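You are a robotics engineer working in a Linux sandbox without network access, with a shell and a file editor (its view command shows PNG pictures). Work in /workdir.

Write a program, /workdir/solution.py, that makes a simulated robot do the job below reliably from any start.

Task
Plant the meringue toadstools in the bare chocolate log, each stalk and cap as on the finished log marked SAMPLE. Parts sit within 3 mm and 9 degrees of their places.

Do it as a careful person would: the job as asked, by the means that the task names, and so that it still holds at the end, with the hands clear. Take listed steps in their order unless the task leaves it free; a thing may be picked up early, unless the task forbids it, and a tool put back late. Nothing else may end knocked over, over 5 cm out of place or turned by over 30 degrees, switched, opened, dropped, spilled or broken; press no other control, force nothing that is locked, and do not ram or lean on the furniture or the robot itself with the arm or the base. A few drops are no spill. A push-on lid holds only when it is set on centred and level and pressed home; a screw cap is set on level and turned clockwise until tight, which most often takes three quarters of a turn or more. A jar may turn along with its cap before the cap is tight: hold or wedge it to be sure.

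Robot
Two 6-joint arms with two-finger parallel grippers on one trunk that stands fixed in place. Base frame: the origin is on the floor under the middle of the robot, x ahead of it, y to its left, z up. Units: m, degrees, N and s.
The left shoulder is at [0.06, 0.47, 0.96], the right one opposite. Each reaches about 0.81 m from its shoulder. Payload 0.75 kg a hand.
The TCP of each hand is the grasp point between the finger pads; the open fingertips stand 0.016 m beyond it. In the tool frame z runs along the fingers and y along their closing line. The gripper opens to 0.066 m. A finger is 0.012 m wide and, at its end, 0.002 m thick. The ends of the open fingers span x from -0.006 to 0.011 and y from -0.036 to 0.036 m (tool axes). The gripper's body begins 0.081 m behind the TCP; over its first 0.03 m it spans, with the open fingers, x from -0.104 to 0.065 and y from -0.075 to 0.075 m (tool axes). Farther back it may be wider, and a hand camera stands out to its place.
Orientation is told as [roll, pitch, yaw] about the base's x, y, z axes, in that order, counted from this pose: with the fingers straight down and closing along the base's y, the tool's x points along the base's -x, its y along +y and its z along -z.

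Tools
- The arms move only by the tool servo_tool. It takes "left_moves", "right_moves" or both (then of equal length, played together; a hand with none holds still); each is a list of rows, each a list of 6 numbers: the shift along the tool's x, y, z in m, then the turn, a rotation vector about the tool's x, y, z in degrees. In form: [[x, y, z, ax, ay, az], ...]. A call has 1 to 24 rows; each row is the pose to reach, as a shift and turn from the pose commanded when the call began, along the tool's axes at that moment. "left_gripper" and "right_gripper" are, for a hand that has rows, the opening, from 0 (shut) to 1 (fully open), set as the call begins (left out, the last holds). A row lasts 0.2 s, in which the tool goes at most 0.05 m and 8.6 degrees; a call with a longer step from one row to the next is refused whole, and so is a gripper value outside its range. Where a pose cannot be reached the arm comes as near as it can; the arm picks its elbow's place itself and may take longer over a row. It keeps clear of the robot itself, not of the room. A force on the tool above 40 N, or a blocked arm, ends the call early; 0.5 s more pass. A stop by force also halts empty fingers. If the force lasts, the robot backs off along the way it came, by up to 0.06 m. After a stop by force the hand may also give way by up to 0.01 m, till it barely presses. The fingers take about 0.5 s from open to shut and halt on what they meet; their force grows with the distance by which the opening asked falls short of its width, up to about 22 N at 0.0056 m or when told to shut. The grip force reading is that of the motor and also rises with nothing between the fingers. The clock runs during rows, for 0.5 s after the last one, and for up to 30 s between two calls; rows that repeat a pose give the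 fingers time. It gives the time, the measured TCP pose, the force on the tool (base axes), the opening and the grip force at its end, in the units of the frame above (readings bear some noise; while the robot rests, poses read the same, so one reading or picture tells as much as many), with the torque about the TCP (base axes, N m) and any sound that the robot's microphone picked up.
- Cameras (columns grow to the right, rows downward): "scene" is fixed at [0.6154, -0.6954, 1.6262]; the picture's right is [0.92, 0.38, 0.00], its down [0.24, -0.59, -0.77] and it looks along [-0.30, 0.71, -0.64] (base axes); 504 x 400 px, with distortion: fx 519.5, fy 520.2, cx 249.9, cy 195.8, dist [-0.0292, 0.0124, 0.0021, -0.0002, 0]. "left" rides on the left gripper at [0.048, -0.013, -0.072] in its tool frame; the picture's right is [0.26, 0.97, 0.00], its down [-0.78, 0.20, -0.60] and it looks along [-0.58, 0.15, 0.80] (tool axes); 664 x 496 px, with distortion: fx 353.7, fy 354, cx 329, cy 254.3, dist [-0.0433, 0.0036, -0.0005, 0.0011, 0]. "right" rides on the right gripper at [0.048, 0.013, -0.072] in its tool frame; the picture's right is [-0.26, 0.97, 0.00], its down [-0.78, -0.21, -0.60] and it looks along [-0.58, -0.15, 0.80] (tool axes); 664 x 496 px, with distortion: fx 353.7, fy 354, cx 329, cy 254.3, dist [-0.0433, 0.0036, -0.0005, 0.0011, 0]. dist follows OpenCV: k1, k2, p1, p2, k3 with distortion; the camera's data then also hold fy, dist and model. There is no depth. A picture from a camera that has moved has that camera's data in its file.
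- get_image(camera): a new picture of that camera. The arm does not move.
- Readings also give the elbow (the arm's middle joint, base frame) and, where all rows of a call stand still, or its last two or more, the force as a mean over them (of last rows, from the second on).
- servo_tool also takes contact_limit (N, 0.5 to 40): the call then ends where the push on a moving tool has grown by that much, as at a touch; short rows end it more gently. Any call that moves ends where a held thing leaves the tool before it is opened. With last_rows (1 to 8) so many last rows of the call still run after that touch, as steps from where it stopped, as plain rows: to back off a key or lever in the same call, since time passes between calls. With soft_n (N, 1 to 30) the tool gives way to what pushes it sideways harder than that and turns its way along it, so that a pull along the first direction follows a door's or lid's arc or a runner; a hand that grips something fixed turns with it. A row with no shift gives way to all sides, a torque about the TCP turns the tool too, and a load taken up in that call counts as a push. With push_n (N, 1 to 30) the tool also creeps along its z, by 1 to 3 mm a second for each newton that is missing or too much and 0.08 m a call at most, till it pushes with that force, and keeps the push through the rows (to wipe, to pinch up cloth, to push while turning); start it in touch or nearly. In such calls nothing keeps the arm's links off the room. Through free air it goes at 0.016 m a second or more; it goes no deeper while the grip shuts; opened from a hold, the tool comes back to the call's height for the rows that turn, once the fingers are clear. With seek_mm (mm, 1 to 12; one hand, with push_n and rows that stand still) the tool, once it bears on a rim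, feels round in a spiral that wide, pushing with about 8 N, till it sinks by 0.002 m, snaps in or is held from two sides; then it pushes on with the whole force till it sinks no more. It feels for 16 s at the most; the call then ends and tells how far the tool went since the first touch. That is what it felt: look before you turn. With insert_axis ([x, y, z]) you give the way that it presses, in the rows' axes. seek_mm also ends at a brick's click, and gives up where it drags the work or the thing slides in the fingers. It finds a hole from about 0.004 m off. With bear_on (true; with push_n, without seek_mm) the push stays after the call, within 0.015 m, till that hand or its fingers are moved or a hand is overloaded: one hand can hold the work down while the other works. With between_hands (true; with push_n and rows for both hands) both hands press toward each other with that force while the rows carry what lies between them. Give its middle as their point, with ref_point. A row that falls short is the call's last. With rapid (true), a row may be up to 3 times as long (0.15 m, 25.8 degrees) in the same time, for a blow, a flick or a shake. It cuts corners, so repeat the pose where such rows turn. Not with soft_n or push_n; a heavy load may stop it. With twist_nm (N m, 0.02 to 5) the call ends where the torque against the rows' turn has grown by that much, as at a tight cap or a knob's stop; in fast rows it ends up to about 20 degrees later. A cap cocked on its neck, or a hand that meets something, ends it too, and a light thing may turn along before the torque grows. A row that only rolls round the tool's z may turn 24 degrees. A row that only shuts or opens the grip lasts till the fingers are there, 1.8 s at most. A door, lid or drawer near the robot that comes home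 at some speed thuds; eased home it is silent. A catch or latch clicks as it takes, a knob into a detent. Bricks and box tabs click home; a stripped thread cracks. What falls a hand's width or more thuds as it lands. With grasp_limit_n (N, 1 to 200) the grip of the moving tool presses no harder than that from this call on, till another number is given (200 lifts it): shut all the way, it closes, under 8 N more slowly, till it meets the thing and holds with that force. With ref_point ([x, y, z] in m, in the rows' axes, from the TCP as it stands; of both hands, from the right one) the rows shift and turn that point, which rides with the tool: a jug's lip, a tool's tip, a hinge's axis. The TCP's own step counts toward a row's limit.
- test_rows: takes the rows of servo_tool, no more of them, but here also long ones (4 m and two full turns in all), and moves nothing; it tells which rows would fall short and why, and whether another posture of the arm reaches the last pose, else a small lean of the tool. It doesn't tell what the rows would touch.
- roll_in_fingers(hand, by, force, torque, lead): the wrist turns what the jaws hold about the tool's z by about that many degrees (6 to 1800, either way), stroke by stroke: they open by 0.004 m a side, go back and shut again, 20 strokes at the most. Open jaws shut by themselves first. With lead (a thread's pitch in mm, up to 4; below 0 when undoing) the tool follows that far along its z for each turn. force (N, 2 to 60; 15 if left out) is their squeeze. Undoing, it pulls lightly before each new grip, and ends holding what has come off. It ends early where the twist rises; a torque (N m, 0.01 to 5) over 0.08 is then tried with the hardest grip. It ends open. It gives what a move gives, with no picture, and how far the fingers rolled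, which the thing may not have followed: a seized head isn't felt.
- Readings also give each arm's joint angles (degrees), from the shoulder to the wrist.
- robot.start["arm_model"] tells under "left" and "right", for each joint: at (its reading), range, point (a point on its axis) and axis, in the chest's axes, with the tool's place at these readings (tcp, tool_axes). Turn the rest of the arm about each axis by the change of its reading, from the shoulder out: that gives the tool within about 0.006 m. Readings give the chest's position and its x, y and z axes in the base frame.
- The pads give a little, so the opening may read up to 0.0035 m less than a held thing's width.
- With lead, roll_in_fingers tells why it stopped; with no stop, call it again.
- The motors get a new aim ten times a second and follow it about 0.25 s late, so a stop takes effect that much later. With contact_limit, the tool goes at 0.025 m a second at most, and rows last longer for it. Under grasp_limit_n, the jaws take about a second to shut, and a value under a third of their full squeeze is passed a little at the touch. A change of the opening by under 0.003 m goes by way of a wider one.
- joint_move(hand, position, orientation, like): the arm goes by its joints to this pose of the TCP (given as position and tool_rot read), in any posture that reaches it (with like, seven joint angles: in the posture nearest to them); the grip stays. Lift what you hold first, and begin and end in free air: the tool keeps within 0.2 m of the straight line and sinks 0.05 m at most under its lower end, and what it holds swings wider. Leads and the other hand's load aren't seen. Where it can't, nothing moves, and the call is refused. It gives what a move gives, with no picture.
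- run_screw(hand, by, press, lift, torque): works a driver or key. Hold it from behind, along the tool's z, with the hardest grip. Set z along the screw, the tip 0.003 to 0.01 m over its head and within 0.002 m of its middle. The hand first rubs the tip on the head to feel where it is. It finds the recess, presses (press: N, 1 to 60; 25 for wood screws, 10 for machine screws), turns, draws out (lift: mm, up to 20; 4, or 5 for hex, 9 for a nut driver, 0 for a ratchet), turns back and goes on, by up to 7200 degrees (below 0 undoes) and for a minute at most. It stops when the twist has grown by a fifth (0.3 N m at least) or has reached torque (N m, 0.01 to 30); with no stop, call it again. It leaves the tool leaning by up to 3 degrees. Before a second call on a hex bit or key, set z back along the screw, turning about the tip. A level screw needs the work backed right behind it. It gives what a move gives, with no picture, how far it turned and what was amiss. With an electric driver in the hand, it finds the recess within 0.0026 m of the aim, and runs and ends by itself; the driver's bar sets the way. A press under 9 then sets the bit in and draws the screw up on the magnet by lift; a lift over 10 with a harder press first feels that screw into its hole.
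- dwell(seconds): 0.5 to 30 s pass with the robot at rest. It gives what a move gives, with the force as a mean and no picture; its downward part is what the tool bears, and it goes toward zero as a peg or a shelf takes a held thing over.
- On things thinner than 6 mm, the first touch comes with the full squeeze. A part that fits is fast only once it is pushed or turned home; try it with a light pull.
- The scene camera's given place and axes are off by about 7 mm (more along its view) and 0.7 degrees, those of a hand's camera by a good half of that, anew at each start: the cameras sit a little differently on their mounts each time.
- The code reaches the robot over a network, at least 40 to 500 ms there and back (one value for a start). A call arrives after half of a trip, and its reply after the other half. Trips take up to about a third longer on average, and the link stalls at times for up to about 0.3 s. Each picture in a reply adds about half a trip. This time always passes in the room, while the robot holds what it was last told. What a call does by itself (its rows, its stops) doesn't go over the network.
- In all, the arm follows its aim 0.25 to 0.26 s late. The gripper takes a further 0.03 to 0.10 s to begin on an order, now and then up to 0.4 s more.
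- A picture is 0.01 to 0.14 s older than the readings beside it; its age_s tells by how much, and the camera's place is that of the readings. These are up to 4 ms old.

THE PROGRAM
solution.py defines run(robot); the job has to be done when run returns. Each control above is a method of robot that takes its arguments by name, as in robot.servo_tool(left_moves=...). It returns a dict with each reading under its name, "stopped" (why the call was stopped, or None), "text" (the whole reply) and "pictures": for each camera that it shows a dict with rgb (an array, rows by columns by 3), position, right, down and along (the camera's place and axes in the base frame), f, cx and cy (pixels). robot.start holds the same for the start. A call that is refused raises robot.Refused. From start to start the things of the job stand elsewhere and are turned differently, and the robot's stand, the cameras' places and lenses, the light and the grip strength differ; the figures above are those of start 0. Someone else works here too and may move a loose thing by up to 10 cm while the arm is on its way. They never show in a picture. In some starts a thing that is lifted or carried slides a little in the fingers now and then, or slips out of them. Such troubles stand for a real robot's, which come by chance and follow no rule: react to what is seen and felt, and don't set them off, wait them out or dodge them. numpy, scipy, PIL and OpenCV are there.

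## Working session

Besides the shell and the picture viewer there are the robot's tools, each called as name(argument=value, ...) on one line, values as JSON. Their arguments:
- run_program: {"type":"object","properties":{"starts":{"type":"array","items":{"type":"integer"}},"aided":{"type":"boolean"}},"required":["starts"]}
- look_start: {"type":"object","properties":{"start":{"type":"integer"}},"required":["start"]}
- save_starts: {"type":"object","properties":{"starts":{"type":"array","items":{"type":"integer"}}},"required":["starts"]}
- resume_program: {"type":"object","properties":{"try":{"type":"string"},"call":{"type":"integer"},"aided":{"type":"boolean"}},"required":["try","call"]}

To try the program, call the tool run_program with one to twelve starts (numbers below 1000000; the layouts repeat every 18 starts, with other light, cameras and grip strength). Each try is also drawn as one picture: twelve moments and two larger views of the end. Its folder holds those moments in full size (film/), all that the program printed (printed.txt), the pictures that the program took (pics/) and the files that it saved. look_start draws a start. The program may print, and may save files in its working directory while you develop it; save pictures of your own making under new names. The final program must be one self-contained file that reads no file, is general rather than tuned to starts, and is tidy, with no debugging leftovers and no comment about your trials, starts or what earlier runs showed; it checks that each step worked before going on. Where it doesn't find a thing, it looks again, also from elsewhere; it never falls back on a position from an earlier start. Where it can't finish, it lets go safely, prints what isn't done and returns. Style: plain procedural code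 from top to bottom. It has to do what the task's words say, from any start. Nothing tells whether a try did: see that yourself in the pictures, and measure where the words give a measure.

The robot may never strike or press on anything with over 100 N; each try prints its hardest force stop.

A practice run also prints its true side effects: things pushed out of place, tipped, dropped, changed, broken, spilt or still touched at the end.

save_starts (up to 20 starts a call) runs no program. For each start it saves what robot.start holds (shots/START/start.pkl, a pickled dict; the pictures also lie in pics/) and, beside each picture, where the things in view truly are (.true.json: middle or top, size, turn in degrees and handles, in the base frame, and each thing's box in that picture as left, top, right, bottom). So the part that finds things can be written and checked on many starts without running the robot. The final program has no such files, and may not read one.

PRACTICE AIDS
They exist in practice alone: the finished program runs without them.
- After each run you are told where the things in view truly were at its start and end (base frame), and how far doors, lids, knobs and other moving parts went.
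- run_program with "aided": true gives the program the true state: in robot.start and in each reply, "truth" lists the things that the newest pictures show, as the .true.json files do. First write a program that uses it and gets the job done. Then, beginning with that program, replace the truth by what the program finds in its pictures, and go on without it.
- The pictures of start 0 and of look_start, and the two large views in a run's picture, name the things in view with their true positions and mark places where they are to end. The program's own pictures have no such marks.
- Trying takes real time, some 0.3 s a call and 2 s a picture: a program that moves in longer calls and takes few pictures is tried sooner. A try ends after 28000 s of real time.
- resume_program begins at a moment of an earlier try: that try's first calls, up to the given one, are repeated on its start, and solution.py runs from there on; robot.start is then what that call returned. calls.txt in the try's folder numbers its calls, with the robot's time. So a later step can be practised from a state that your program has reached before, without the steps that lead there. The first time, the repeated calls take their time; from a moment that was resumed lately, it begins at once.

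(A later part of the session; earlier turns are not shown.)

```bash
cd /workdir; cat parts/80_handle.py parts/90_main.py; cat hist.py; cat an24.py; cat an40.py
```

```text
# ---------------------------------------------------------------- moving the hands

def set_opening(job, arm, opening, **options):
    options[arm["hand"] + "_gripper"] = float(np.clip(opening / FULL_OPENING, 0, 1))
    send(job["robot"], arm, [arm["aim"]] * 5, **options)


def at_height(arm, tool, height):
    return within_reach(arm, shifted(tool, max(height - tool[2, 3], 0) * UP))


def clearance(job, points):
    return min(distance.min() for distance in room(job, points))


def route(job, arm, goal, points):
    """Motor angles up, across and down to the goal, no higher than the things on the way demand."""
    for height in np.arange(0.09 if job["sure"] else 0.14, 0.21, 0.025):
        rise = line_to(arm, arm["q"], at_height(arm, true_tool(arm), job["level"] + height), 0.025)
        above = posture_for(arm, at_height(arm, goal, job["level"] + height))
        across = sweep_to(arm, rise[-1], above)
        passed = np.array([apply(true_tool(arm, q), points) for q in across])
        over_clutter = job["clutter"][table_cells(passed[:, :len(FINGER_POINTS)])].any()
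        if clearance(job, passed) > 0.02 and (height > 0.135 or not over_clutter):
            break
    return rise + across + line_to(arm, above, goal, 0.025)


def park(job, arm):
    if not arm["parked"]:
        follow(job["robot"], arm, route(job, arm, station(arm, *PARKING), hand_points(arm["opening"])))
        arm["parked"] = True


def glide(job, arm, *goals, step=0.008):
    path = [arm["q"]]
    for goal in goals:
        path += line_to(arm, path[-1], goal, step)
    return follow(job["robot"], arm, path[1:])


def lookout(job, tool, points, least):
    """A pose drawn up and back from the tool pose so that the camera sees what is there, and one as high right over it."""
    for height in least + np.arange(0, 0.08, 0.01):
        back = (height + 0.015 * tool[2, 0]) / tool[2, 2] * tool[:3, 2] - 0.015 * tool[:3, 0]
        passed = apply(tool, points) + np.linspace(back, height * UP, 4)[:, None]
        if clearance(job, passed) > 0.01 and passed[..., 2].min() > job["level"] + 0.066:
            break
    return shifted(tool, back), shifted(tool, height * UP)


def approach(job, arm, tool, points, least):
    """Go to the lookout for that tool pose, the other hand parked; returns the pose over it, or None if stopped."""
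    for other in job["arms"].values():
        if other is not arm:
            park(job, other)
    arm["parked"] = False
    back, over = lookout(job, tool, points, least)
    return None if follow(job["robot"], arm, route(job, arm, within_reach(arm, back), points)) else over


# ---------------------------------------------------------------- picking

GRIP_FORCE = 12
PINCH = pose(place=PAD - 0.005 * UP)


def aligned(reference, where):
    """The same part's pose, spun about its axis to be most like the reference."""
    return pose(swing(reference[:3, 2], where[:3, 2]) @ reference[:3, :3], where[:3, 3])


def resting_spread(where):
    """How unsure a known part's pose is; one that stands flat can't be tilted."""
    return np.r_[0.003, 0.003, 0.0012, [0.005 if lean(where) < 1 else 0.06] * 3]


def hidden(view, covers, margin=4):
    """The view with whatever these solids cover left out."""
    result = {key: view[key] for key in ("arm", "q", "camera", "opening", "rgb", "focal", "centre", "dist", "marble")}
    result["tones"] = np.where(silhouette(view, covers, margin)[..., None] > 0, np.nan, tones(view)).astype(np.float32)
    return result


def intruded(job, view, place):
    """Whether the view shows a part near the place that wasn't there before. Each place sets this off only once."""
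    if any(length(place - other) < 0.01 for other in job["alarms"]):
        return False
    rest = hidden(view, [piece for part in standing(job) for piece in solids(part["kind"], part["pose"])], 10)
    found = any(find_parts(job, [rest], kinds, length((TABLE - place)[..., :2]) < 0.06) for kinds in FAMILIES)
    job["alarms"] += [place] * found
    return found


def pick(job, plan):
    """Take up the planned part; returns what went wrong, if anything did."""
    arm, part, tool = plan["arm"], plan["part"], plan["tool"]
    kind, planned, views = part["kind"], part["pose"], []
    over = approach(job, arm, tool, hand_points(plan["opening"]), 0.05)
    if over is None:
        return "the arm was stopped"
    set_opening(job, arm, plan["opening"])
    for rise in (0.018, 0.003):
        views.append(look(job, arm))
        where, score = refit(views, kind, part["pose"], 0.008, resting_spread(planned), part["sunk"])
        if score < 1.0:
            return "things have been moved"
        part["pose"] = aligned(planned, where)
        if len(views) == 1 and intruded(job, views[0], middle(kind, planned)):
            return "things have been moved"
        if length(middle(kind, where) - middle(kind, planned)) > 0.006:
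            return "it isn't quite where it was"
        tool = part["pose"] @ inverse(planned) @ plan["tool"]
        if glide(job, arm, *[over][len(views) - 1:], shifted(tool, rise * UP), step=0.012):
            return "the arm was stopped"
    if not settle(job["robot"], arm, tool, PAD, 0.0008, 0.001):
        return "the hand doesn't get there"
    set_opening(job, arm, 0, grasp_limit_n=GRIP_FORCE)
    if not -0.0065 < arm["opening"] - plan["grip"]["width"] < 0.003:
        set_opening(job, arm, plan["opening"])
        return "the fingers didn't close on it"
    held = aligned(inverse(plan["grip"]["pose"]), inverse(true_tool(arm)) @ part["pose"])
    held[1, 3] -= (held @ plan["grip"]["pose"] @ PINCH)[1, 3]
    job["parts"] = [other for other in job["parts"] if other is not part]
    arm["load"] = {"kind": kind, "gripped": held, "pose": held, "width": plan["grip"]["width"], "home": tool}
    glide(job, arm, shifted(tool, 0.025 * UP))
    return None


def in_hand(view, load, margin):
    """The held part's pose in the tool frame, and a score.

    It may have slid, or swivelled between the pads; such a pose is believed if it fits better by the margin.
    """
    kind, gripped = load["kind"], load["gripped"]
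    own = dict(view, camera=inverse(view["arm"]["tool_in_camera"]))

    def edges(_, where, reach):
        return edges_across(own, *outline(own, solids(kind, where), 80), reach)

    def fit(swivel, slide, offset):
        guess, lever = PINCH @ pose(turn([0, swivel, 0])) @ inverse(PINCH) @ gripped, np.eye(6)
        lever[:3, 3:] = -cross_matrix(guess[:3, 3] - PINCH[:3, 3])
        spread = lever @ np.diag(np.r_[slide, 0.0006, slide, 0.03, 0.04, 0.03] ** 2) @ lever.T
        where, share = fit_edges([own], edges, guess, spread, (14, 8, 4, 3), shifted(guess, offset))
        return aligned(gripped, where), share + best_match([own], kind, where)[0] / 2 - 0.4 * abs(swivel)

    where, score = fit(0, 0.001, np.zeros(3))
    if score < 1.15 or slid(gripped, where):
        offsets = 0.005 * np.array([(0, 0, 0), (-1, 0, 0), (1, 0, 0), (0, 0, -1), (0, 0, 1)])
        moved = max((fit(swivel, 0.003, offset) for swivel in np.linspace(-0.65, 0.65, 11) for offset in offsets),
                    key=lambda option: option[1])
        if moved[1] > score + margin or slid(gripped, where):
            return moved
    return where, score


def slid(before, after, shift=0.0025, angle=0.1):
    step = gap(PINCH, after @ inverse(before) @ PINCH)
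    return length(step[:3]) > shift or length(step[3:]) > angle


def holding(arm):
    return arm["opening"] > 0.005


# ---------------------------------------------------------------- placing

def locate_goal(job, views, kind, goal):
    """The goal's pose as these close views show it, or None if it isn't there or isn't free."""
    slot, where = goal["slot"], goal["pose"]
    if slot is None:
        place = middle(kind, where)
        ground = place * [1, 1, 0] + surface(job, place) * UP + shift_grid(0.024, 0.006)
        plain = sample(np.maximum(likeness(views[0], "wood"), likeness(views[0], "pale")), project(views[0], ground), np.nan)
        return None if len(views) == 1 and (mean_seen(1 - plain) > 0.6 or intruded(job, views[0], place)) else where
    stalk = seat(job["log"], slot["hole"])
    if kind in STALKS:
        empty = [other["hole"] for other in job["slots"] if not other["planted"]]
        log = fit_log(views, job["log"], empty, np.r_[0.002, 0.002, 0.001, 0.004, 0.004, 0.008])
        _, _, offsets, weights, _ = rim_edges(views[0], log, [slot["hole"]], 4)
        seen, found = seat(log, slot["hole"]), (weights * (np.abs(offsets) < 2)).sum() > 0.35 * max(len(weights), 10)
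    else:
        seen, score = at_seat(views, slot["stalk"], stalk)
        found = score > 1.2 and lean(seen) < 9
    top = where[:3, 3] - stalk[:3, 3]
    return upright(apply(seen, top)) if found and length(gap(stalk, seen)[:3]) < 0.006 else None


def bring(job, arm, goal, ease):
    """Line the held part up over the goal and lower it there; returns what went wrong, if anything did."""
    load, depth, views = arm["load"], goal["depth"], []
    kind, planned = load["kind"], load["pose"]
    tool = leaving(job, arm, goal["pose"], ease)[1]
    if tool is None:
        return "no way to get there"
    over = approach(job, arm, tool, np.vstack([hand_points(arm["opening"]), *solids(kind, planned)]), depth + 0.03)
    if over is None:
        return "the arm was stopped"
    for rise in (0.014, 0.005):
        view = look(job, arm)
        held, score = in_hand(view, load, 0.08)
        if score > 0.75:
            load["pose"] = held
        elif goal["slot"]:
            return "it isn't seen in the fingers"
        if slid(planned, load["pose"]):
            load["gripped"] = load["pose"]
            return "it slid in the fingers"
        views.append(hidden(view, solids(kind, true_tool(arm) @ load["pose"])))
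        load["target"] = locate_goal(job, views, kind, goal)
        if load["target"] is None:
            job["sure"] = False
            return "things have been moved"
        tool = aligned(tool @ load["pose"], load["target"]) @ inverse(load["pose"])
        if glide(job, arm, *[over][len(views) - 1:], shifted(tool, (depth + rise) * UP), step=0.012):
            return "the arm was stopped"
    trouble = lower(job, arm, tool, depth) or lodged(job, arm, depth)
    if trouble:
        glide(job, arm, shifted(true_tool(arm), (depth + 0.012) * UP))
    return trouble


def lower(job, arm, tool, depth):
    """Settle the held part just over its goal and take it down; returns what went wrong, if anything did."""
    robot, foot = job["robot"], arm["load"]["pose"][:3, 3]
    height = aim = apply(tool, foot)[2]
    above = dipped(arm, posture_for(arm, shifted(tool, depth * UP)), foot, height + depth + 0.004)
    if not settle(robot, arm, true_tool(arm, above), foot, 0.0006, 0.002):
        return "the hand doesn't get there"
    for distance in (depth + 0.004, 0.002):
        way = dipped(arm, arm["q"], foot, aim) - arm["q"]
        if follow(robot, arm, [arm["q"] + s * way for s in eased(distance, 0.003)], learn=False):
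            return "the arm was stopped"
        short = apply(true_tool(arm), foot)[2] - height
        if short < 0.0015:
            break
        aim -= min(short, 0.003)
    return None if short < (0.0035 if depth else 0.008) else "it didn't go in"


def lodged(job, arm, depth):
    """A part that has met a rim on its way down is pushed askew in the fingers; look for that."""
    load = arm["load"]
    if not depth:
        return None
    buried = [apply(load["target"], np.minimum(SHAPES[load["kind"]][0], [1, 1, depth]))] if load["kind"] in STALKS else []
    held, score = in_hand(hidden(look(job, arm), buried), load, 0.2)
    return "it didn't go in" if score < 0.45 or slid(load["pose"], held, 0.003, 0.3) else None


def let_go(job, arm):
    """Open the fingers and draw them up clear of the part."""
    set_opening(job, arm, arm["load"]["width"] + RELEASE_PLAY)
    arm["load"], tool = None, true_tool(arm)
    back, over = lookout(job, tool, hand_points(arm["opening"]), 0.04)
    glide(job, arm, shifted(tool, 0.012 * UP), over, back, step=0.012)


def confirm(job, arm, load, slot):
    """Look whether the part that was let go has stayed there, and note it."""
    view, kind = look(job, arm), load["kind"]
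    if slot is None:
        where, score = refit([view], kind, load["target"], 0.012, resting_spread(load["target"]))
        job["parts"].append(loose_part(job, kind, where, score))
        return score > 1.3
    meant = shifted(load["target"], -SHORT_OF_SEAT * UP)
    where, score = at_seat([view], kind, meant)
    slot["planted"] += 1
    return score > 1.3 and in_place(kind, where, meant)


def resting_goals(job, arm, ease):
    """Free spots where the held part can be set down, the easiest first."""
    load, spots = arm["load"], free_spots(job)
    rests = [(0, upright(spot)) for spot in spots]
    rests += [(5, resting(load["kind"], spot, way)) for spot in spots for way in attitudes((LYING,), 60) if load["kind"] in STALKS]
    costs = [extra + leaving(job, arm, where, ease)[0] for extra, where in rests]
    return [spot_goal(rests[k][1]) for k in np.argsort(costs) if np.isfinite(costs[k])]


def deliver(job, arm, goal, ease):
    """Take the held part to its goal; failing that to a free spot, and failing that back to where it was."""
    load, others, misses = arm["load"], [], 0
    for _ in range(12):
        trouble = bring(job, arm, goal, ease) if holding(arm) else None
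        if not holding(arm):
            arm["load"] = None
            return "it slipped out of the fingers"
        if trouble is None:
            let_go(job, arm)
            return None if confirm(job, arm, load, goal["slot"]) else "it didn't stay where it was put"
        print(name_of(load["kind"]) + ":", trouble)
        misses += {"it slid in the fingers": 0, "no way to get there": 2, "things have been moved": 2}.get(trouble, 1)
        if misses >= 2:
            job["failures"].append((arm["hand"], load["kind"]))
            others, misses = others or resting_goals(job, arm, ease), 0
            if not others:
                break
            goal = others.pop(0)
    put_back(job, arm)
    return "it had to be put back"


def put_back(job, arm):
    home = shifted(arm["load"]["home"], 0.002 * UP)
    over = approach(job, arm, home, np.vstack([hand_points(arm["opening"]), *solids(arm["load"]["kind"], arm["load"]["pose"])]), 0.04)
    glide(job, arm, *[over][over is None:], home)
    let_go(job, arm)


# ---------------------------------------------------------------- the job

MOST_MOVES, MOST_SURVEYS = 45, 12


def name_of(kind):
    return kind + (" cap" if kind in CAPS else " stalk")


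def carry_out(job, plan):
    """One move of one part. After any trouble but a slight shift, all that was known is in doubt."""
    arm, kind = plan["arm"], plan["part"]["kind"]
    trouble = pick(job, plan) or deliver(job, arm, plan["goal"], plan["ease"] + EASE)
    if trouble:
        print(name_of(kind) + ":", trouble)
        job["sure"] &= trouble == "it isn't quite where it was"
        job["failures"].append((arm["hand"], kind))


def plant_all(job):
    """Plant part by part until a fresh survey shows the log complete, or nothing more can be done."""
    fresh, idle_surveys = True, 0
    for _ in range(MOST_MOVES):
        plan = next_plan(job) if job["sure"] else None
        if plan:
            carry_out(job, plan)
            fresh, idle_surveys = False, 0
        elif (fresh and not wanted(job)) or idle_surveys >= len(VARIATIONS) or job["surveys"] >= MOST_SURVEYS:
            return
        else:
            look_again(job)
            fresh, idle_surveys = True, idle_surveys + 1


def run(robot):
    job = {"robot": robot, "arms": {hand: make_arm(robot, hand) for hand in HANDS}, "surveys": 0,
           "boards": [], "failures": [], "alarms": [], "chance": np.random.default_rng(0)}
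    if not get_to_know(job):
        print("not done: the two logs couldn't be made out, so nothing was planted")
        return
    plant_all(job)
    for arm in job["arms"].values():
        park(job, arm)
    for _, slot, kind in wanted(job):
        print("not done: the %s for hole %d" % (name_of(kind), slot["hole"] + 1))
    if not wanted(job):
        print("all five toadstools are planted as on the sample")
"""dev: rebuild jobs and views of an earlier run"""
import rec,glob,pickle,cv2,numpy as np,dev
from dev import *
from PIL import Image
np.set_printoptions(precision=1,suppress=True,linewidth=200)
_L={}
def log(run):
    if run not in _L: _L[run]=rec.load('/workdir/runs/'+run)
    return _L[run]
def jobat(run,call):
    ns=sorted(int(f.split('_')[-1][:-4]) for f in glob.glob(f'/workdir/runs/{run}/job_*.pkl'))
    n=max([x for x in ns if x<=call] or ns[:1]); return pickle.load(open(f'/workdir/runs/{run}/job_{n}.pkl','rb'))
class One:
    def __init__(s,r): s.r=r
    def get_image(s,**k): return s.r
def viewat(run,call,job=None):
    L=log(run); job=job or jobat(run,call)
    while L[call][0]!='get_image': call-=1
    hand=L[call][1]['camera']; arm=job['arms'][hand]; j=call
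    while L[j][0] not in('servo_tool','start','dwell') or 'refused' in L[j][2]: j-=1
    note_readings(arm,L[j][2]); v=(__import__('dev018') if int(run[:3])<=18 else dev).take_view(One(rec.withrgb(L[call][2])),arm); v['truth']=L[call][2].get('truth',[]); v['call']=call
    return dev.mark_marble(job,v)
def draw(view,items,scale=1,crop=None):
    """items: (kind,pose,colour)"""
    im=cv2.resize(view['rgb'],None,fx=scale,fy=scale,interpolation=cv2.INTER_CUBIC).copy()
    for kind,where,col in items:
        pts=outline(view,solids(kind,where),70)[0]
        for u,v in (project(view,pts)+.5)*scale-.5:
            if abs(u)<5000 and abs(v)<5000: cv2.circle(im,(int(round(u)),int(round(v))),1,col,-1)
    if crop: im=im[int(crop[1]*scale):int(crop[3]*scale),int(crop[0]*scale):int(crop[2]*scale)].copy()
    cv2.putText(im,str(view.get('call','')),(5,18),0,0.6,(255,255,0),2); return im
def grid(ims,out,n=2):
    h=max(i.shape[0] for i in ims);w=max(i.shape[1] for i in ims)
    ims=[np.pad(i,((0,h-i.shape[0]),(0,w-i.shape[1]),(0,0))) for i in ims]
    while len(ims)%n: ims.append(0*ims[0])
    Image.fromarray(np.vstack([np.hstack(ims[k:k+n]) for k in range(0,len(ims),n)])).save(out)
def surveys(run):
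    """(call of the job saved after it, picture calls) of each survey"""
    L=log(run); out=[]; last=0
    for n in sorted(int(f.split('_')[-1][:-4]) for f in glob.glob(f'/workdir/runs/{run}/job_*.pkl')):
        s=pickle.load(open(f'/workdir/runs/{run}/job_{n}.pkl','rb'))['surveys']
        if s>last: out.append((n,[i for i in range(n+1) if L[i][0]=='get_image'][-20:]))
        last=s
    return out
def survey_views(run,n,calls):
    job=jobat(run,n); job.setdefault('alarms',[]); return job,[viewat(run,c,job) for c in calls]
def truth_of(views):
    T={}
    for v in views:
        for t in v['truth']:
            if 'toadstool' in t['name'] and 'log' not in t['name']: T[(t['name'].split()[0],)+tuple(t['centre'])]=t
    return [(k[0],np.array(k[1:]),t.get('tilt',0)) for k,t in T.items()]
"""errors of the last look before insertion, in heading coordinates"""
from hist import *
import sys,os
def truelog(L,call):
    for i in range(call,-1,-1):
        for t in L[i][2].get('truth',[]):
            if t['name'].startswith('bare'): return t
def rows(run):
    L=log(run); EV=pickle.load(open(f'/workdir/runs/{run}/events.pkl','rb')); out=[]
    for a,b in zip(EV,EV[1:]):
        if a['tag']=='in_hand' and b['tag']=='goal' and b['n']==2 and b['res'] is not None and b['goal']['slot'] and a['res'] is not None:
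            job=jobat(run,a['call']); v=viewat(run,a['call'],job); k=b['kind']; slot=b['goal']['slot']
            tool=v['camera']@v['arm']['tool_in_camera']; e=middle(k,tool@a['res'])
            near=lambda kind,p:min((t for t in v['truth'] if t['name'].startswith(kind+' toad')),key=lambda t:length(t['centre']-p))
            t=near(k,e); de=e-t['centre']; dg0=middle(k,tool@a['load']['gripped'])-t['centre']
            if k in STALKS:
                tl=truelog(L,a['call']); P=upright(np.array(tl['centre'])*[1,1,0]+[0,0,.9],np.radians(tl['yaw']))
                hole=min((apply(P@upright([0,0,0],y),HOLES[slot['hole']]) for y in (0,np.pi)),key=lambda h:length(h-b['res'][:3,3]))
                dg=b['res'][:3,3]+(HOLE_DEPTH-.0015)*UP-hole; ds=b['goal']['pose'][:3,3]+(HOLE_DEPTH-.0015)*UP-hole
            else:
                s=near(slot['stalk'],b['res'][:3,3]); top=np.array(s['centre'])+(STALKS[slot['stalk']]/2-SOCKET_DEPTH+.0015)*UP
                dg=b['res'][:3,3]-top; ds=b['goal']['pose'][:3,3]-top
            h=unit(v['camera'][:3,2]*[1,1,0]); h=unit((e-v['camera'][:3,3])*[1,1,0]); B=np.array([h,np.cross(UP,h),UP])
            out.append((run,a['call'],k,v['arm']['hand'][0],np.degrees(np.arccos(-tool[2,2])),B@(de-dg)*1000,B@(dg-ds)*1000,lean(tool@a['res']),t.get('tilt')))
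    return out
if __name__=='__main__':
    A=sum((rows(r) for r in sys.argv[1:]),[])
    for grp in (STALKS,CAPS):
        S=[x for x in A if x[2] in grp]
        if grp is STALKS:
            for x in S: print('%-12s %3d %-6s %s tilt %2.0f  part-goal err %s  goal-survey %s lean %.1f/%s'%x)
        E=np.array([x[5] for x in S]); print('mean',E.mean(0),'sd',E.std(0),'max',np.abs(E).max(0),'goal-survey',np.mean([x[6] for x in S],0),np.std([x[6] for x in S],0))
from hist import *
import sys
from an24 import truelog
run=sys.argv[1]; L=log(run); EV=pickle.load(open(f'/workdir/runs/{run}/events.pkl','rb')); ims=[]
for c in map(int,sys.argv[2:]):
    a=[e for e in EV if e['tag']=='in_hand' and e['call']==c][0]; b=[e for e in EV if e['tag']=='goal' and e['call']==c][0]
    job=jobat(run,c); v=viewat(run,c,job); tool=v['camera']@v['arm']['tool_in_camera']; k=b['kind']; slot=b['goal']['slot']
    im=draw(v,[(k,tool@a['res'],(0,255,0))],2); lg=shifted(job['log'],gap(b['goal']['pose'],b['res'])[:3])
    an=np.linspace(0,2*np.pi,24,endpoint=False); ring=np.c_[np.cos(an),np.sin(an),0*an]*HOLE_RADIUS
    P=np.vstack([apply(lg,(HOLES[:,None]+ring).reshape(-1,3)),outline(v,[block(PLATE,lg)],300,[block(LOG,lg)])[0]])
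    for u,w in (project(v,P)+.5)*2-.5:
        if abs(u)<5000 and abs(w)<5000: cv2.circle(im,(int(round(u)),int(round(w))),1,(255,0,255),-1)
    ims.append(im[:600])
    tl=truelog(L,c); Pt=upright(np.array(tl['centre'])*[1,1,0]+[0,0,.9],np.radians(tl['yaw']))
    hole=min((apply(Pt@upright([0,0,0],y),HOLES[slot['hole']]) for y in (0,np.pi)),key=lambda h:length(h-b['res'][:3,3]))
    e=middle(k,tool@a['res']); t=min((t for t in v['truth'] if t['name'].startswith(k)),key=lambda t:length(t['centre']-e))
    print(c,'part err',(e-t['centre'])*1000,'goal err',(b['res'][:3,3]+(HOLE_DEPTH-.0015)*UP-hole)*1000,'survey err',(apply(job['log'],HOLES[slot['hole']])-hole)*1000)
grid(ims,'v/a2.png',1)
```

```bash
cd /workdir; ls runs | tail -14; time python an24.py $(ls runs | grep -E '^01[89]_') 2>&1 | awk '{print}' | cut -c1-130 | sort -k6,6n | tail -70
```

```text
017_start3
017_start7
018_start10
018_start3
018_start4
018_start6
018_start7
018_start8
019_start11
019_start12
019_start13
019_start14
019_start15
019_start9
/workdir/an24.py:32: RuntimeWarning: Mean of empty slice.
Traceback (most recent call last):
ValueError: zero-size array to reduction operation maximum which has no identity
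mean [ 0.   0.1 -0.7] sd [1.1 0.5 0.7] max [3.8 1.1 2.5] goal-survey [-0.   0.1  0.5] [0.7 0.4 0.6]
018_start6    59 short  l tilt 15  part-goal err [ 0.5 -0.9 -1. ]  goal-survey [ 0.5 -0.1  0.6] lean 0.4/0
019_start12  111 tall   r tilt 15  part-goal err [ 0.2 -0.  -0.6]  goal-survey [0.4 0.7 1.1] lean 0.2/0
019_start15  101 tall   l tilt 15  part-goal err [-0.3 -0.3  0.1]  goal-survey [ 0.  -0.1  0.5] lean 0.1/0
018_start6   101 tall   l tilt 16  part-goal err [-0.5 -0.8  0.1]  goal-survey [ 0.3 -0.3  0.1] lean 0.6/1
018_start6   121 tall   l tilt 16  part-goal err [ 0.4 -0.4 -1.1]  goal-survey [ 0.4 -0.2  0.9] lean 0.2/1
019_start11  101 tall   r tilt 16  part-goal err [ 0.9 -0.5 -0.6]  goal-survey [-0.5 -0.   1.3] lean 0.5/1
019_start9    59 short  l tilt 16  part-goal err [-0.   0.1 -0.3]  goal-survey [0.4 0.5 0.3] lean 0.3/1
019_start9   109 tall   l tilt 16  part-goal err [-0.5 -0.1  0.8]  goal-survey [0.9 0.5 0.3] lean 0.3/1
019_start9   129 tall   l tilt 16  part-goal err [ 0.2  0.1 -0.1]  goal-survey [ 0.9  0.3 -0.3] lean 0.3/1
018_start10   58 short  r tilt 21  part-goal err [ 0.1 -0.5 -0.9]  goal-survey [-0.5  0.4  0.3] lean 0.2/1
018_start10  104 tall   r tilt 21  part-goal err [-0.1 -0.3 -1.7]  goal-survey [-0.8  0.2  1.2] lean 0.3/1
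018_start7    95 short  r tilt 21  part-goal err [-1.5 -0.6  0.6]  goal-survey [0.8 0.4 0.2] lean 0.5/1
018_start7   236 tall   l tilt 21  part-goal err [ 0.3  0.5 -1.8]  goal-survey [-0.5 -0.6  0.7] lean 0.3/1
019_start11   59 short  r tilt 21  part-goal err [ 0.2  0.2 -1.2]  goal-survey [-0.7  0.4  0.7] lean 0.3/1
019_start12   58 short  r tilt 21  part-goal err [-0.9 -0.3  0.4]  goal-survey [0.2 0.9 0.8] lean 0.7/0
018_start7    85 short  r tilt 24  part-goal err [-1.8 -0.2 -0. ]  goal-survey [0.7 0.3 0. ] lean 0.5/2
018_start3   105 tall   l tilt 25  part-goal err [ 0.1  1.  -0.5]  goal-survey [ 1.  -0.5  0.3] lean 0.2/0
018_start7    59 short  l tilt 26  part-goal err [ 1.2  0.2 -2.5]  goal-survey [ 0.1 -0.7  0.1] lean 0.4/2
018_start7   258 tall   r tilt 26  part-goal err [-1.2  0.2 -0.4]  goal-survey [0.1 0.7 1.5] lean 1.7/1
018_start8   146 tall   l tilt 26  part-goal err [ 0.2  0.5 -1.1]  goal-survey [-0.5  0.5 -0.1] lean 0.8/1
019_start12  133 tall   r tilt 26  part-goal err [ 0.8 -0.1 -0.6]  goal-survey [-0.   0.2  0.9] lean 0.6/1
019_start14   60 short  l tilt 26  part-goal err [ 1.2  0.6 -1.4]  goal-survey [-0.3 -0.   0.1] lean 0.4/1
019_start14  104 tall   l tilt 26  part-goal err [ 1.2  0.2 -0.9]  goal-survey [-0.3 -0.1  0.2] lean 0.4/2
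019_start15   60 short  l tilt 26  part-goal err [ 0.5  0.  -0.6]  goal-survey [-0.1  0.   0.3] lean 0.3/1
019_start9    83 short  l tilt 26  part-goal err [-0.2  0.3 -0.1]  goal-survey [ 0.7  0.9 -0.3] lean 0.4/1
019_start13  139 tall   r tilt 29  part-goal err [ 0.3  0.8 -0.8]  goal-survey [-1.2 -0.   2.9] lean 0.2/2
018_start10  125 tall   r tilt 30  part-goal err [-0.5  0.1 -0.4]  goal-survey [-0.8  0.1  0.3] lean 0.1/0
018_start10  367 tall   r tilt 31  part-goal err [ 0.6  0.5 -1.1]  goal-survey [-0.3  0.3  0.1] lean 0.5/1
018_start3    59 short  l tilt 31  part-goal err [ 0.   0.7 -0.5]  goal-survey [ 1.  -0.3  0.4] lean 0.7/1
018_start3   129 tall   l tilt 31  part-goal err [-0.1 -0.2 -1. ]  goal-survey [0.7 0.3 0.2] lean 0.3/1
018_start4   160 short  r tilt 31  part-goal err [-0.  -0.7 -0.7]  goal-survey [-0.4  0.1  1. ] lean 0.4/1
019_start13   61 short  l tilt 31  part-goal err [ 0.  -0.3 -1. ]  goal-survey [-1.6 -0.4  0.8] lean 0.2/1
019_start13  108 tall   l tilt 31  part-goal err [-0.8  0.9 -1. ]  goal-survey [-1.5 -0.   0.9] lean 0.2/2
019_start13  130 tall   r tilt 31  part-goal err [-0.1  0.1  0.2]  goal-survey [-0.2  0.3  1.9] lean 0.5/1
019_start15  123 tall   l tilt 31  part-goal err [ 0.5 -0.5 -0.3]  goal-survey [ 0.2  0.2 -0. ] lean 0.2/1
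019_start9   154 tall   l tilt 31  part-goal err [ 0.1  1.  -0.1]  goal-survey [ 1.   0.6 -0.7] lean 0.6/2
018_start7   133 short  r tilt 35  part-goal err [ 0.6  0.1 -0.4]  goal-survey [ 0.2  0.1 -0.1] lean 0.4/0
019_start11  125 tall   r tilt 35  part-goal err [ 1.   0.8 -0.9]  goal-survey [-0.4  0.   0.9] lean 0.3/0
018_start10   81 short  r tilt 36  part-goal err [ 0.1  1.  -1.1]  goal-survey [-1.   0.   0.4] lean 0.3/1
018_start4   184 tall   r tilt 36  part-goal err [ 0.  -0.1 -0.6]  goal-survey [ 0.1 -0.1  0.9] lean 0.6/1
018_start6    79 short  l tilt 36  part-goal err [ 0.2 -0.6 -1. ]  goal-survey [0.6 0.1 0.4] lean 0.2/2
018_start6   142 tall   r tilt 36  part-goal err [-1.   0.1 -1.8]  goal-survey [-0.1 -0.1  0.3] lean 1.0/1
018_start8    59 short  l tilt 36  part-goal err [ 1.5  0.7 -1.9]  goal-survey [-0.8  0.3  0.5] lean 0.2/2
019_start12  152 tall   r tilt 36  part-goal err [ 1.2 -0.3 -0.3]  goal-survey [1.2 0.4 0.5] lean 0.3/1
019_start13   84 short  r tilt 36  part-goal err [-0.3  0.8 -0.8]  goal-survey [-1.5  0.2  2.3] lean 0.4/1
019_start14  129 tall   l tilt 36  part-goal err [ 0.3  0.7 -0.2]  goal-survey [ 0.  -0.7 -0.1] lean 0.4/1
018_start3    79 short  l tilt 40  part-goal err [-1.4  0.3 -0.7]  goal-survey [ 1.1  0.2 -0. ] lean 0.1/0
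018_start8   119 short  l tilt 40  part-goal err [ 1.9  0.4 -1. ]  goal-survey [-1.2  0.4  0.5] lean 0.5/0
018_start7   216 short  l tilt 41  part-goal err [ 0.7  0.1 -1.3]  goal-survey [ 0.1 -0.4  1. ] lean 0.8/2
018_start7   288 tall   l tilt 41  part-goal err [-0.2  0.2 -0.8]  goal-survey [-0.2 -0.7  0.8] lean 0.7/1
019_start11   80 short  r tilt 41  part-goal err [ 0.4  0.6 -1.3]  goal-survey [-0.8 -0.4  0.8] lean 0.4/1
019_start15   81 short  l tilt 41  part-goal err [ 1.6 -0.3 -1. ]  goal-survey [ 0.   0.4 -0.1] lean 0.7/1
018_start3   159 tall   r tilt 42  part-goal err [-1.6  0.9 -0.6]  goal-survey [0.7 0.  0.2] lean 0.8/2
018_start4   209 tall   l tilt 42  part-goal err [ 0.1 -0.6 -0.4]  goal-survey [ 0.8 -0.  -0.3] lean 0.5/2
019_start13  199 tall   r tilt 44  part-goal err [-3.8  1.1  1.2]  goal-survey [0.1 0.8 0.8] lean 0.3/7
019_start14  187 tall   r tilt 45  part-goal err [-0.1 -0.8 -1. ]  goal-survey [-1.2  0.5  0.7] lean 0.3/0
019_start15  153 tall   r tilt 45  part-goal err [ 0.2 -1.  -0.8]  goal-survey [0.9 0.3 0.1] lean 0.2/0
019_start12   85 short  l tilt 49  part-goal err [ 0.6 -0.  -1.3]  goal-survey [0.4 0.3 0.3] lean 0.7/1
018_start8   231 tall   l tilt 50  part-goal err [ 0.9  0.6 -0.3]  goal-survey [-0.3  0.2  0.3] lean 0.4/1
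019_start13  188 tall   r tilt 50  part-goal err [-3.7  0.2  0.8]  goal-survey [0.5 0.6 1.2] lean 0.2/3
018_start8   170 tall   l tilt 51  part-goal err [ 2.3  0.6 -1.6]  goal-survey [-0.7  0.1  0.6] lean 2.4/2
019_start11  146 tall   r tilt 51  part-goal err [-0.6  0.5 -0.2]  goal-survey [-0.1  0.2  0.4] lean 0.8/2
018_start10  148 tall   l tilt 54  part-goal err [-1.6  0.6 -0.1]  goal-survey [ 0.3 -0.1  0.6] lean 0.2/3
018_start4    87 short  l tilt 54  part-goal err [-0.4  0.3 -0.7]  goal-survey [ 0.3 -0.5 -0.2] lean 0.2/1
018_start4   240 tall   r tilt 54  part-goal err [-0.2 -0.5 -0.9]  goal-survey [0.4 0.1 0.8] lean 3.1/1
019_start14   83 short  l tilt 65  part-goal err [ 1.7 -0.2 -0.6]  goal-survey [-0.7  0.1  0.7] lean 0.8/5
real	0m3.864s
user	0m3.744s
sys	0m0.245s
```

```bash
cd /workdir; cat rec.py; grep -h PRINT runs/01[5-9]_*/debug.txt | sed 's/^\[[^]]*\] //' | grep -v -E 'calibration|sample' | sort | uniq -c | sort -rn | head -30
```

```text
"""dev only: records calls; replays them."""
import pickle,copy,glob,numpy as np
from PIL import Image
class Rec:
    def __init__(s,robot):
        s.r=robot;s.start=robot.start;s.Refused=robot.Refused;s.log=[('start',{},s.strip(robot.start))];s.last=robot.start
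    def strip(s,r):
        r=dict(r);r['pictures']={k:{a:b for a,b in v.items() if a!='rgb'} for k,v in r.get('pictures',{}).items()};return r
    def __getattr__(s,n):
        def f(**kw):
            try: r=getattr(s.r,n)(**kw)
            except s.r.Refused as e:
                s.log.append((n,kw,{'refused':str(e)}));raise
            s.log.append((n,kw,s.strip(r)));s.last=r;return r
        return f
    def save(s): pickle.dump(s.log,open('log.pkl','wb'))
def load(run):
    L=pickle.load(open(run+'/log.pkl','rb'))
    files={c:sorted(glob.glob(f'{run}/pics/*_{c}.png'),key=lambda f:int(f.split('/')[-1].split('_')[0])) for c in('left','right','scene')}
    for n,kw,r in L[::-1]:
        for c,p in r.get('pictures',{}).items():
            if files[c]: p['file']=files[c].pop()
    return L
def withrgb(r):
    r=dict(r);r['pictures']={c:dict(p,rgb=np.array(Image.open(p['file']).convert('RGB'))) for c,p in r.get('pictures',{}).items() if 'file' in p};return r
class End(BaseException):pass
class Replay:
    class Refused(Exception):pass
    def __init__(s,run):
        s.L=load(run);s.i=1;s.start=withrgb(s.L[0][2]);s.last=s.start
    def __getattr__(s,n):
        def f(**kw):
            if s.i>=len(s.L): raise End('end of log')
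            m,k,r=s.L[s.i]
            if m!=n or (n=='get_image' and k!=kw): raise End(f'diverged at call {s.i}: {n} vs {m}')
            s.i+=1
            if 'refused' in r: raise s.Refused(r['refused'])
            s.last=withrgb(r);return s.last
        return f
      6 PRINT short stalk: it slid in the fingers
      4 PRINT tall stalk: it slid in the fingers
      3 PRINT short stalk: it didn't go in
      2 PRINT tall stalk: it didn't go in
      2 PRINT short stalk: it didn't stay where it was put
      2 PRINT brown cap: it slid in the fingers
      1 PRINT tall stalk: no way to get there
      1 PRINT short stalk: no way to get there
      1 PRINT brown cap: things have been moved
      1 PRINT brown cap: it didn't stay where it was put
```

```bash
cd /workdir; grep -n -B12 -A25 "slid in the fingers" runs/019_start14/debug.txt | cut -c1-170 | head -90
```

```text
23-[61 t=160]   goal [-0.3  0.   0.1] (0.1s)
24-[62 t=162]   settle True calls 0 [ 0.1  0.2 -1.5 -0.  -0.6  0.1]
25-[63 t=165]   lower None [-0.7  0.8  0.5  0.8  1.4 -0.1] tilt 25
26-[64 t=165]   in_hand [-0.2  0.3 -0.1  0.4 -0.2 -0.2] score 1.15 open 15.8 (0.0s)
27-[67 t=170]   fit[confirm] short [-0.7  1.  -0.1] lean 0.4 score 1.65
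28-[67 t=170]   confirm True
29-[67 t=170] PLAN short at [408.2 282.9 905.5] lean 102 -> hole 1 by left cost 5.0 ease 0 tilt 42 open 32 (0s)
30-[71 t=180]   fit[pick] short [-0.7 -0.1  0.2] lean 100.7 score 1.59
31-[73 t=186]   fit[pick] short [0.  0.1 0.2] lean 100.4 score 1.76
32-[75 t=190]   settle True calls 1 [-0.6  0.3  0.3 -0.1  0.   0. ]
33-[77 t=195]   pick None open 15.6
34-[80 t=204]   in_hand [-0.8  0.3  1.6  0.1  6.8 -0.1] score 1.04 open 15.6 (1.3s)
35:[80 t=204] PRINT short stalk: it slid in the fingers
36-[82 t=208]   in_hand [ 0.8 -0.3 -0.2  0.5 -1.5 -1.1] score 0.93 open 15.6 (1.3s)
37-[82 t=208]   goal [-0.4 -0.3  0.8] (0.0s)
38-[84 t=214]   in_hand [ 0.7 -0.3 -0.3  0.6 -1.  -1.3] score 0.95 open 15.6 (1.3s)
39-[84 t=214]   goal [-0.7 -0.   0.7] (0.1s)
40-[86 t=220]   settle True calls 1 [ 0.2  0.1 -0.4 -0.4 -0.3  0.1]
41-[87 t=222]   lower None [-0.5  0.3 -0.2  1.   0.7 -0.2] tilt 66
42-[88 t=222]   in_hand [-0.2  0.   0.2  0.1  0.1 -0.2] score 1.10 open 15.6 (1.3s)
43-[91 t=231]   fit[confirm] short [ 2.5  0.8 -0.9] lean 0.2 score 1.65
44-[91 t=231]   confirm True
45-[91 t=231] PLAN tall at [329.  233.9 931.1] lean 0 -> hole 4 by left cost 0.2 ease 0 tilt 25 open 32 (0s)
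46-[95 t=241]   fit[pick] tall [ 1.2 -0.8  0. ] lean 0.1 score 1.42
47-[97 t=245]   fit[pick] tall [-0.3  0.2  0.5] lean 0.3 score 1.48
48-[99 t=249]   settle True calls 1 [-0.2 -0.8  0.1 -0.3 -0.3 -0.1]
49-[101 t=253]   pick None open 15.1
50-[103 t=259]   in_hand [-0.2  0.3 -0.3  0.6  1.3 -0.3] score 1.30 open 15.1 (0.1s)
51-[103 t=259]   goal [-0.2 -0.1 -0. ] (0.1s)
52-[105 t=262]   in_hand [-0.2  0.3 -0.3  0.6  1.3 -0.3] score 1.30 open 15.1 (0.1s)
53-[105 t=262]   goal [-0.3  0.   0.2] (0.1s)
54-[112 t=274]   settle True calls 6 [ 0.  -0.1 -0.2  0.2 -0.2 -0.5]
55-[113 t=277]   lower None [-1.2  0.2 -0.7  0.2  1.4  0.5] tilt 26
56-[114 t=277]   in_hand [-0.4  0.3 -0.1  0.5  0.4 -0.2] score 1.14 open 15.1 (1.4s)
57-[117 t=283]   fit[confirm] tall [-1.2  0.5 -0.2] lean 0.5 score 1.67
58-[117 t=283]   confirm True
59-[117 t=283] PLAN tall at [406.3 101.7 931. ] lean 0 -> hole 2 by left cost 1.2 ease 0 tilt 35 open 32 (0s)
60-[120 t=290]   fit[pick] tall [ 0.7 -0.5  0. ] lean 0.1 score 1.45
--
69-[134 t=320]   lower None [-1.4  1.2 -1.3  1.1  1.3 -0.2] tilt 36
70-[135 t=320]   in_hand [-0.1  0.2  0.2  0.6  0.  -0.4] score 0.92 open 14.7 (1.3s)
71-[138 t=327]   fit[confirm] tall [-1.1  1.2 -0.3] lean 0.5 score 1.65
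72-[138 t=327]   confirm True
73-[138 t=327] PLAN tall at [374.2  -3.6 931.6] lean 0 -> hole 0 by right cost 2.9 ease 0 tilt 50 open 32 (0s)
74-[144 t=344]   fit[pick] tall [ 0.1  3.3 -0.4] lean 0.1 score 1.34
75-[146 t=348]   fit[pick] tall [-0.3 -2.7  0.2] lean 0.2 score 1.49
76-[148 t=352]   settle True calls 1 [-0.   0.3  0.8  0.3 -0.   0.2]
77-[150 t=356]   pick None open 15.2
78-[153 t=363]   in_hand [-1.2 -0.2 -0.9 -0.4  0.2  0.5] score 1.18 open 15.2 (1.5s)
79-[153 t=363]   goal [-0.6  0.1  0.2] (0.1s)
80-[155 t=368]   in_hand [-0.3 -0.3  1.1  0.  -7.2 -0. ] score 1.12 open 15.2 (1.6s)
81:[155 t=368] PRINT tall stalk: it slid in the fingers
82-[157 t=373]   in_hand [-0.9  0.1 -2.1 -0.5  7.6  0.5] score 1.19 open 15.2 (1.4s)
83:[157 t=373] PRINT tall stalk: it slid in the fingers
84-[159 t=378]   in_hand [-0.2 -0.1  0.1 -0.1  0.   0.1] score 1.20 open 15.2 (0.1s)
85-[159 t=378]   goal [-0.6 -0.1  0.5] (0.1s)
86-[161 t=382]   in_hand [  1.1   0.3  -1.6   0.9 -12.   -0.9] score 1.13 open 15.2 (1.4s)
87:[161 t=382] PRINT tall stalk: it slid in the fingers
88-[161 t=382] PRINT tall stalk: no way to get there
89-[163 t=387]   in_hand [ 0.6  0.   0.3  0.4  1.3 -0.3] score 1.09 open 15.2 (1.4s)
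90-[163 t=387]   goal [0. 0. 0.] (0.8s)
91-[165 t=394]   in_hand [ 0.4  0.  -0.1  0.1  1.6 -0.1] score 1.13 open 15.2 (1.3s)
92-[165 t=394]   goal [0. 0. 0.] (0.0s)
93-[169 t=402]   settle True calls 3 [-0.1 -0.3 -0.2  0.1  0.1 -0.8]
94-[171 t=406]   lower None [ 1.5  0.3  1.6  0.1 -0.2  0.2] tilt 40
95-[174 t=412]   fit[confirm] tall [0.4 0.1 0.5] lean 0.1 score 1.50
96-[174 t=412]   confirm True
97-[174 t=412] PLAN tall at [476.4   8.1 922.9] lean 0 -> hole 0 by right cost 3.8 ease 0 tilt 45 open 32 (0s)
98-[177 t=418]   fit[pick] tall [-0.4 -0.5 -0.1] lean 0.1 score 1.33
99-[179 t=423]   fit[pick] tall [-0.1 -0.1  0.3] lean 0.1 score 1.35
100-[182 t=428]   settle True calls 2 [ 0.   0.4  0.7 -0.  -0.1  0.2]
101-[184 t=433]   pick None open 15.2
102-[186 t=438]   in_hand [-0.6 -0.2 -0.1 -0.1 -0.3  0.1] score 1.17 open 15.2 (0.1s)
103-[186 t=438]   goal [-0.9  0.   0.4] (0.0s)
104-[188 t=441]   in_hand [-0.4 -0.1 -0.2  0.  -0.2 -0. ] score 1.07 open 15.2 (1.3s)
105-[188 t=441]   goal [-1.3 -0.2  0.7] (0.1s)
106-[192 t=450]   settle True calls 3 [-0.4 -0.4  0.8  0.   0.  -0.2]
107-[193 t=453]   lower None [-0.6 -0.5 -1.1 -0.8  0.9  0.2] tilt 45
108-[194 t=453]   in_hand [-0.4 -0.1 -0.1 -0.5  0.1  0.5] score 1.03 open 15.2 (1.2s)
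109-[197 t=460]   fit[confirm] tall [-0.8 -0.3 -0.5] lean 0.5 score 1.71
110-[197 t=460]   confirm True
111-[197 t=460] PLAN yellow at [315.5 -28.2 912.6] lean 18 -> hole 3 by left cost 0.8 ease 0 tilt 29 open 49 (1s)
112-[203 t=478]   fit[pick] yellow [-0.1 -0.4  0.6] lean 18.9 score 1.70
```

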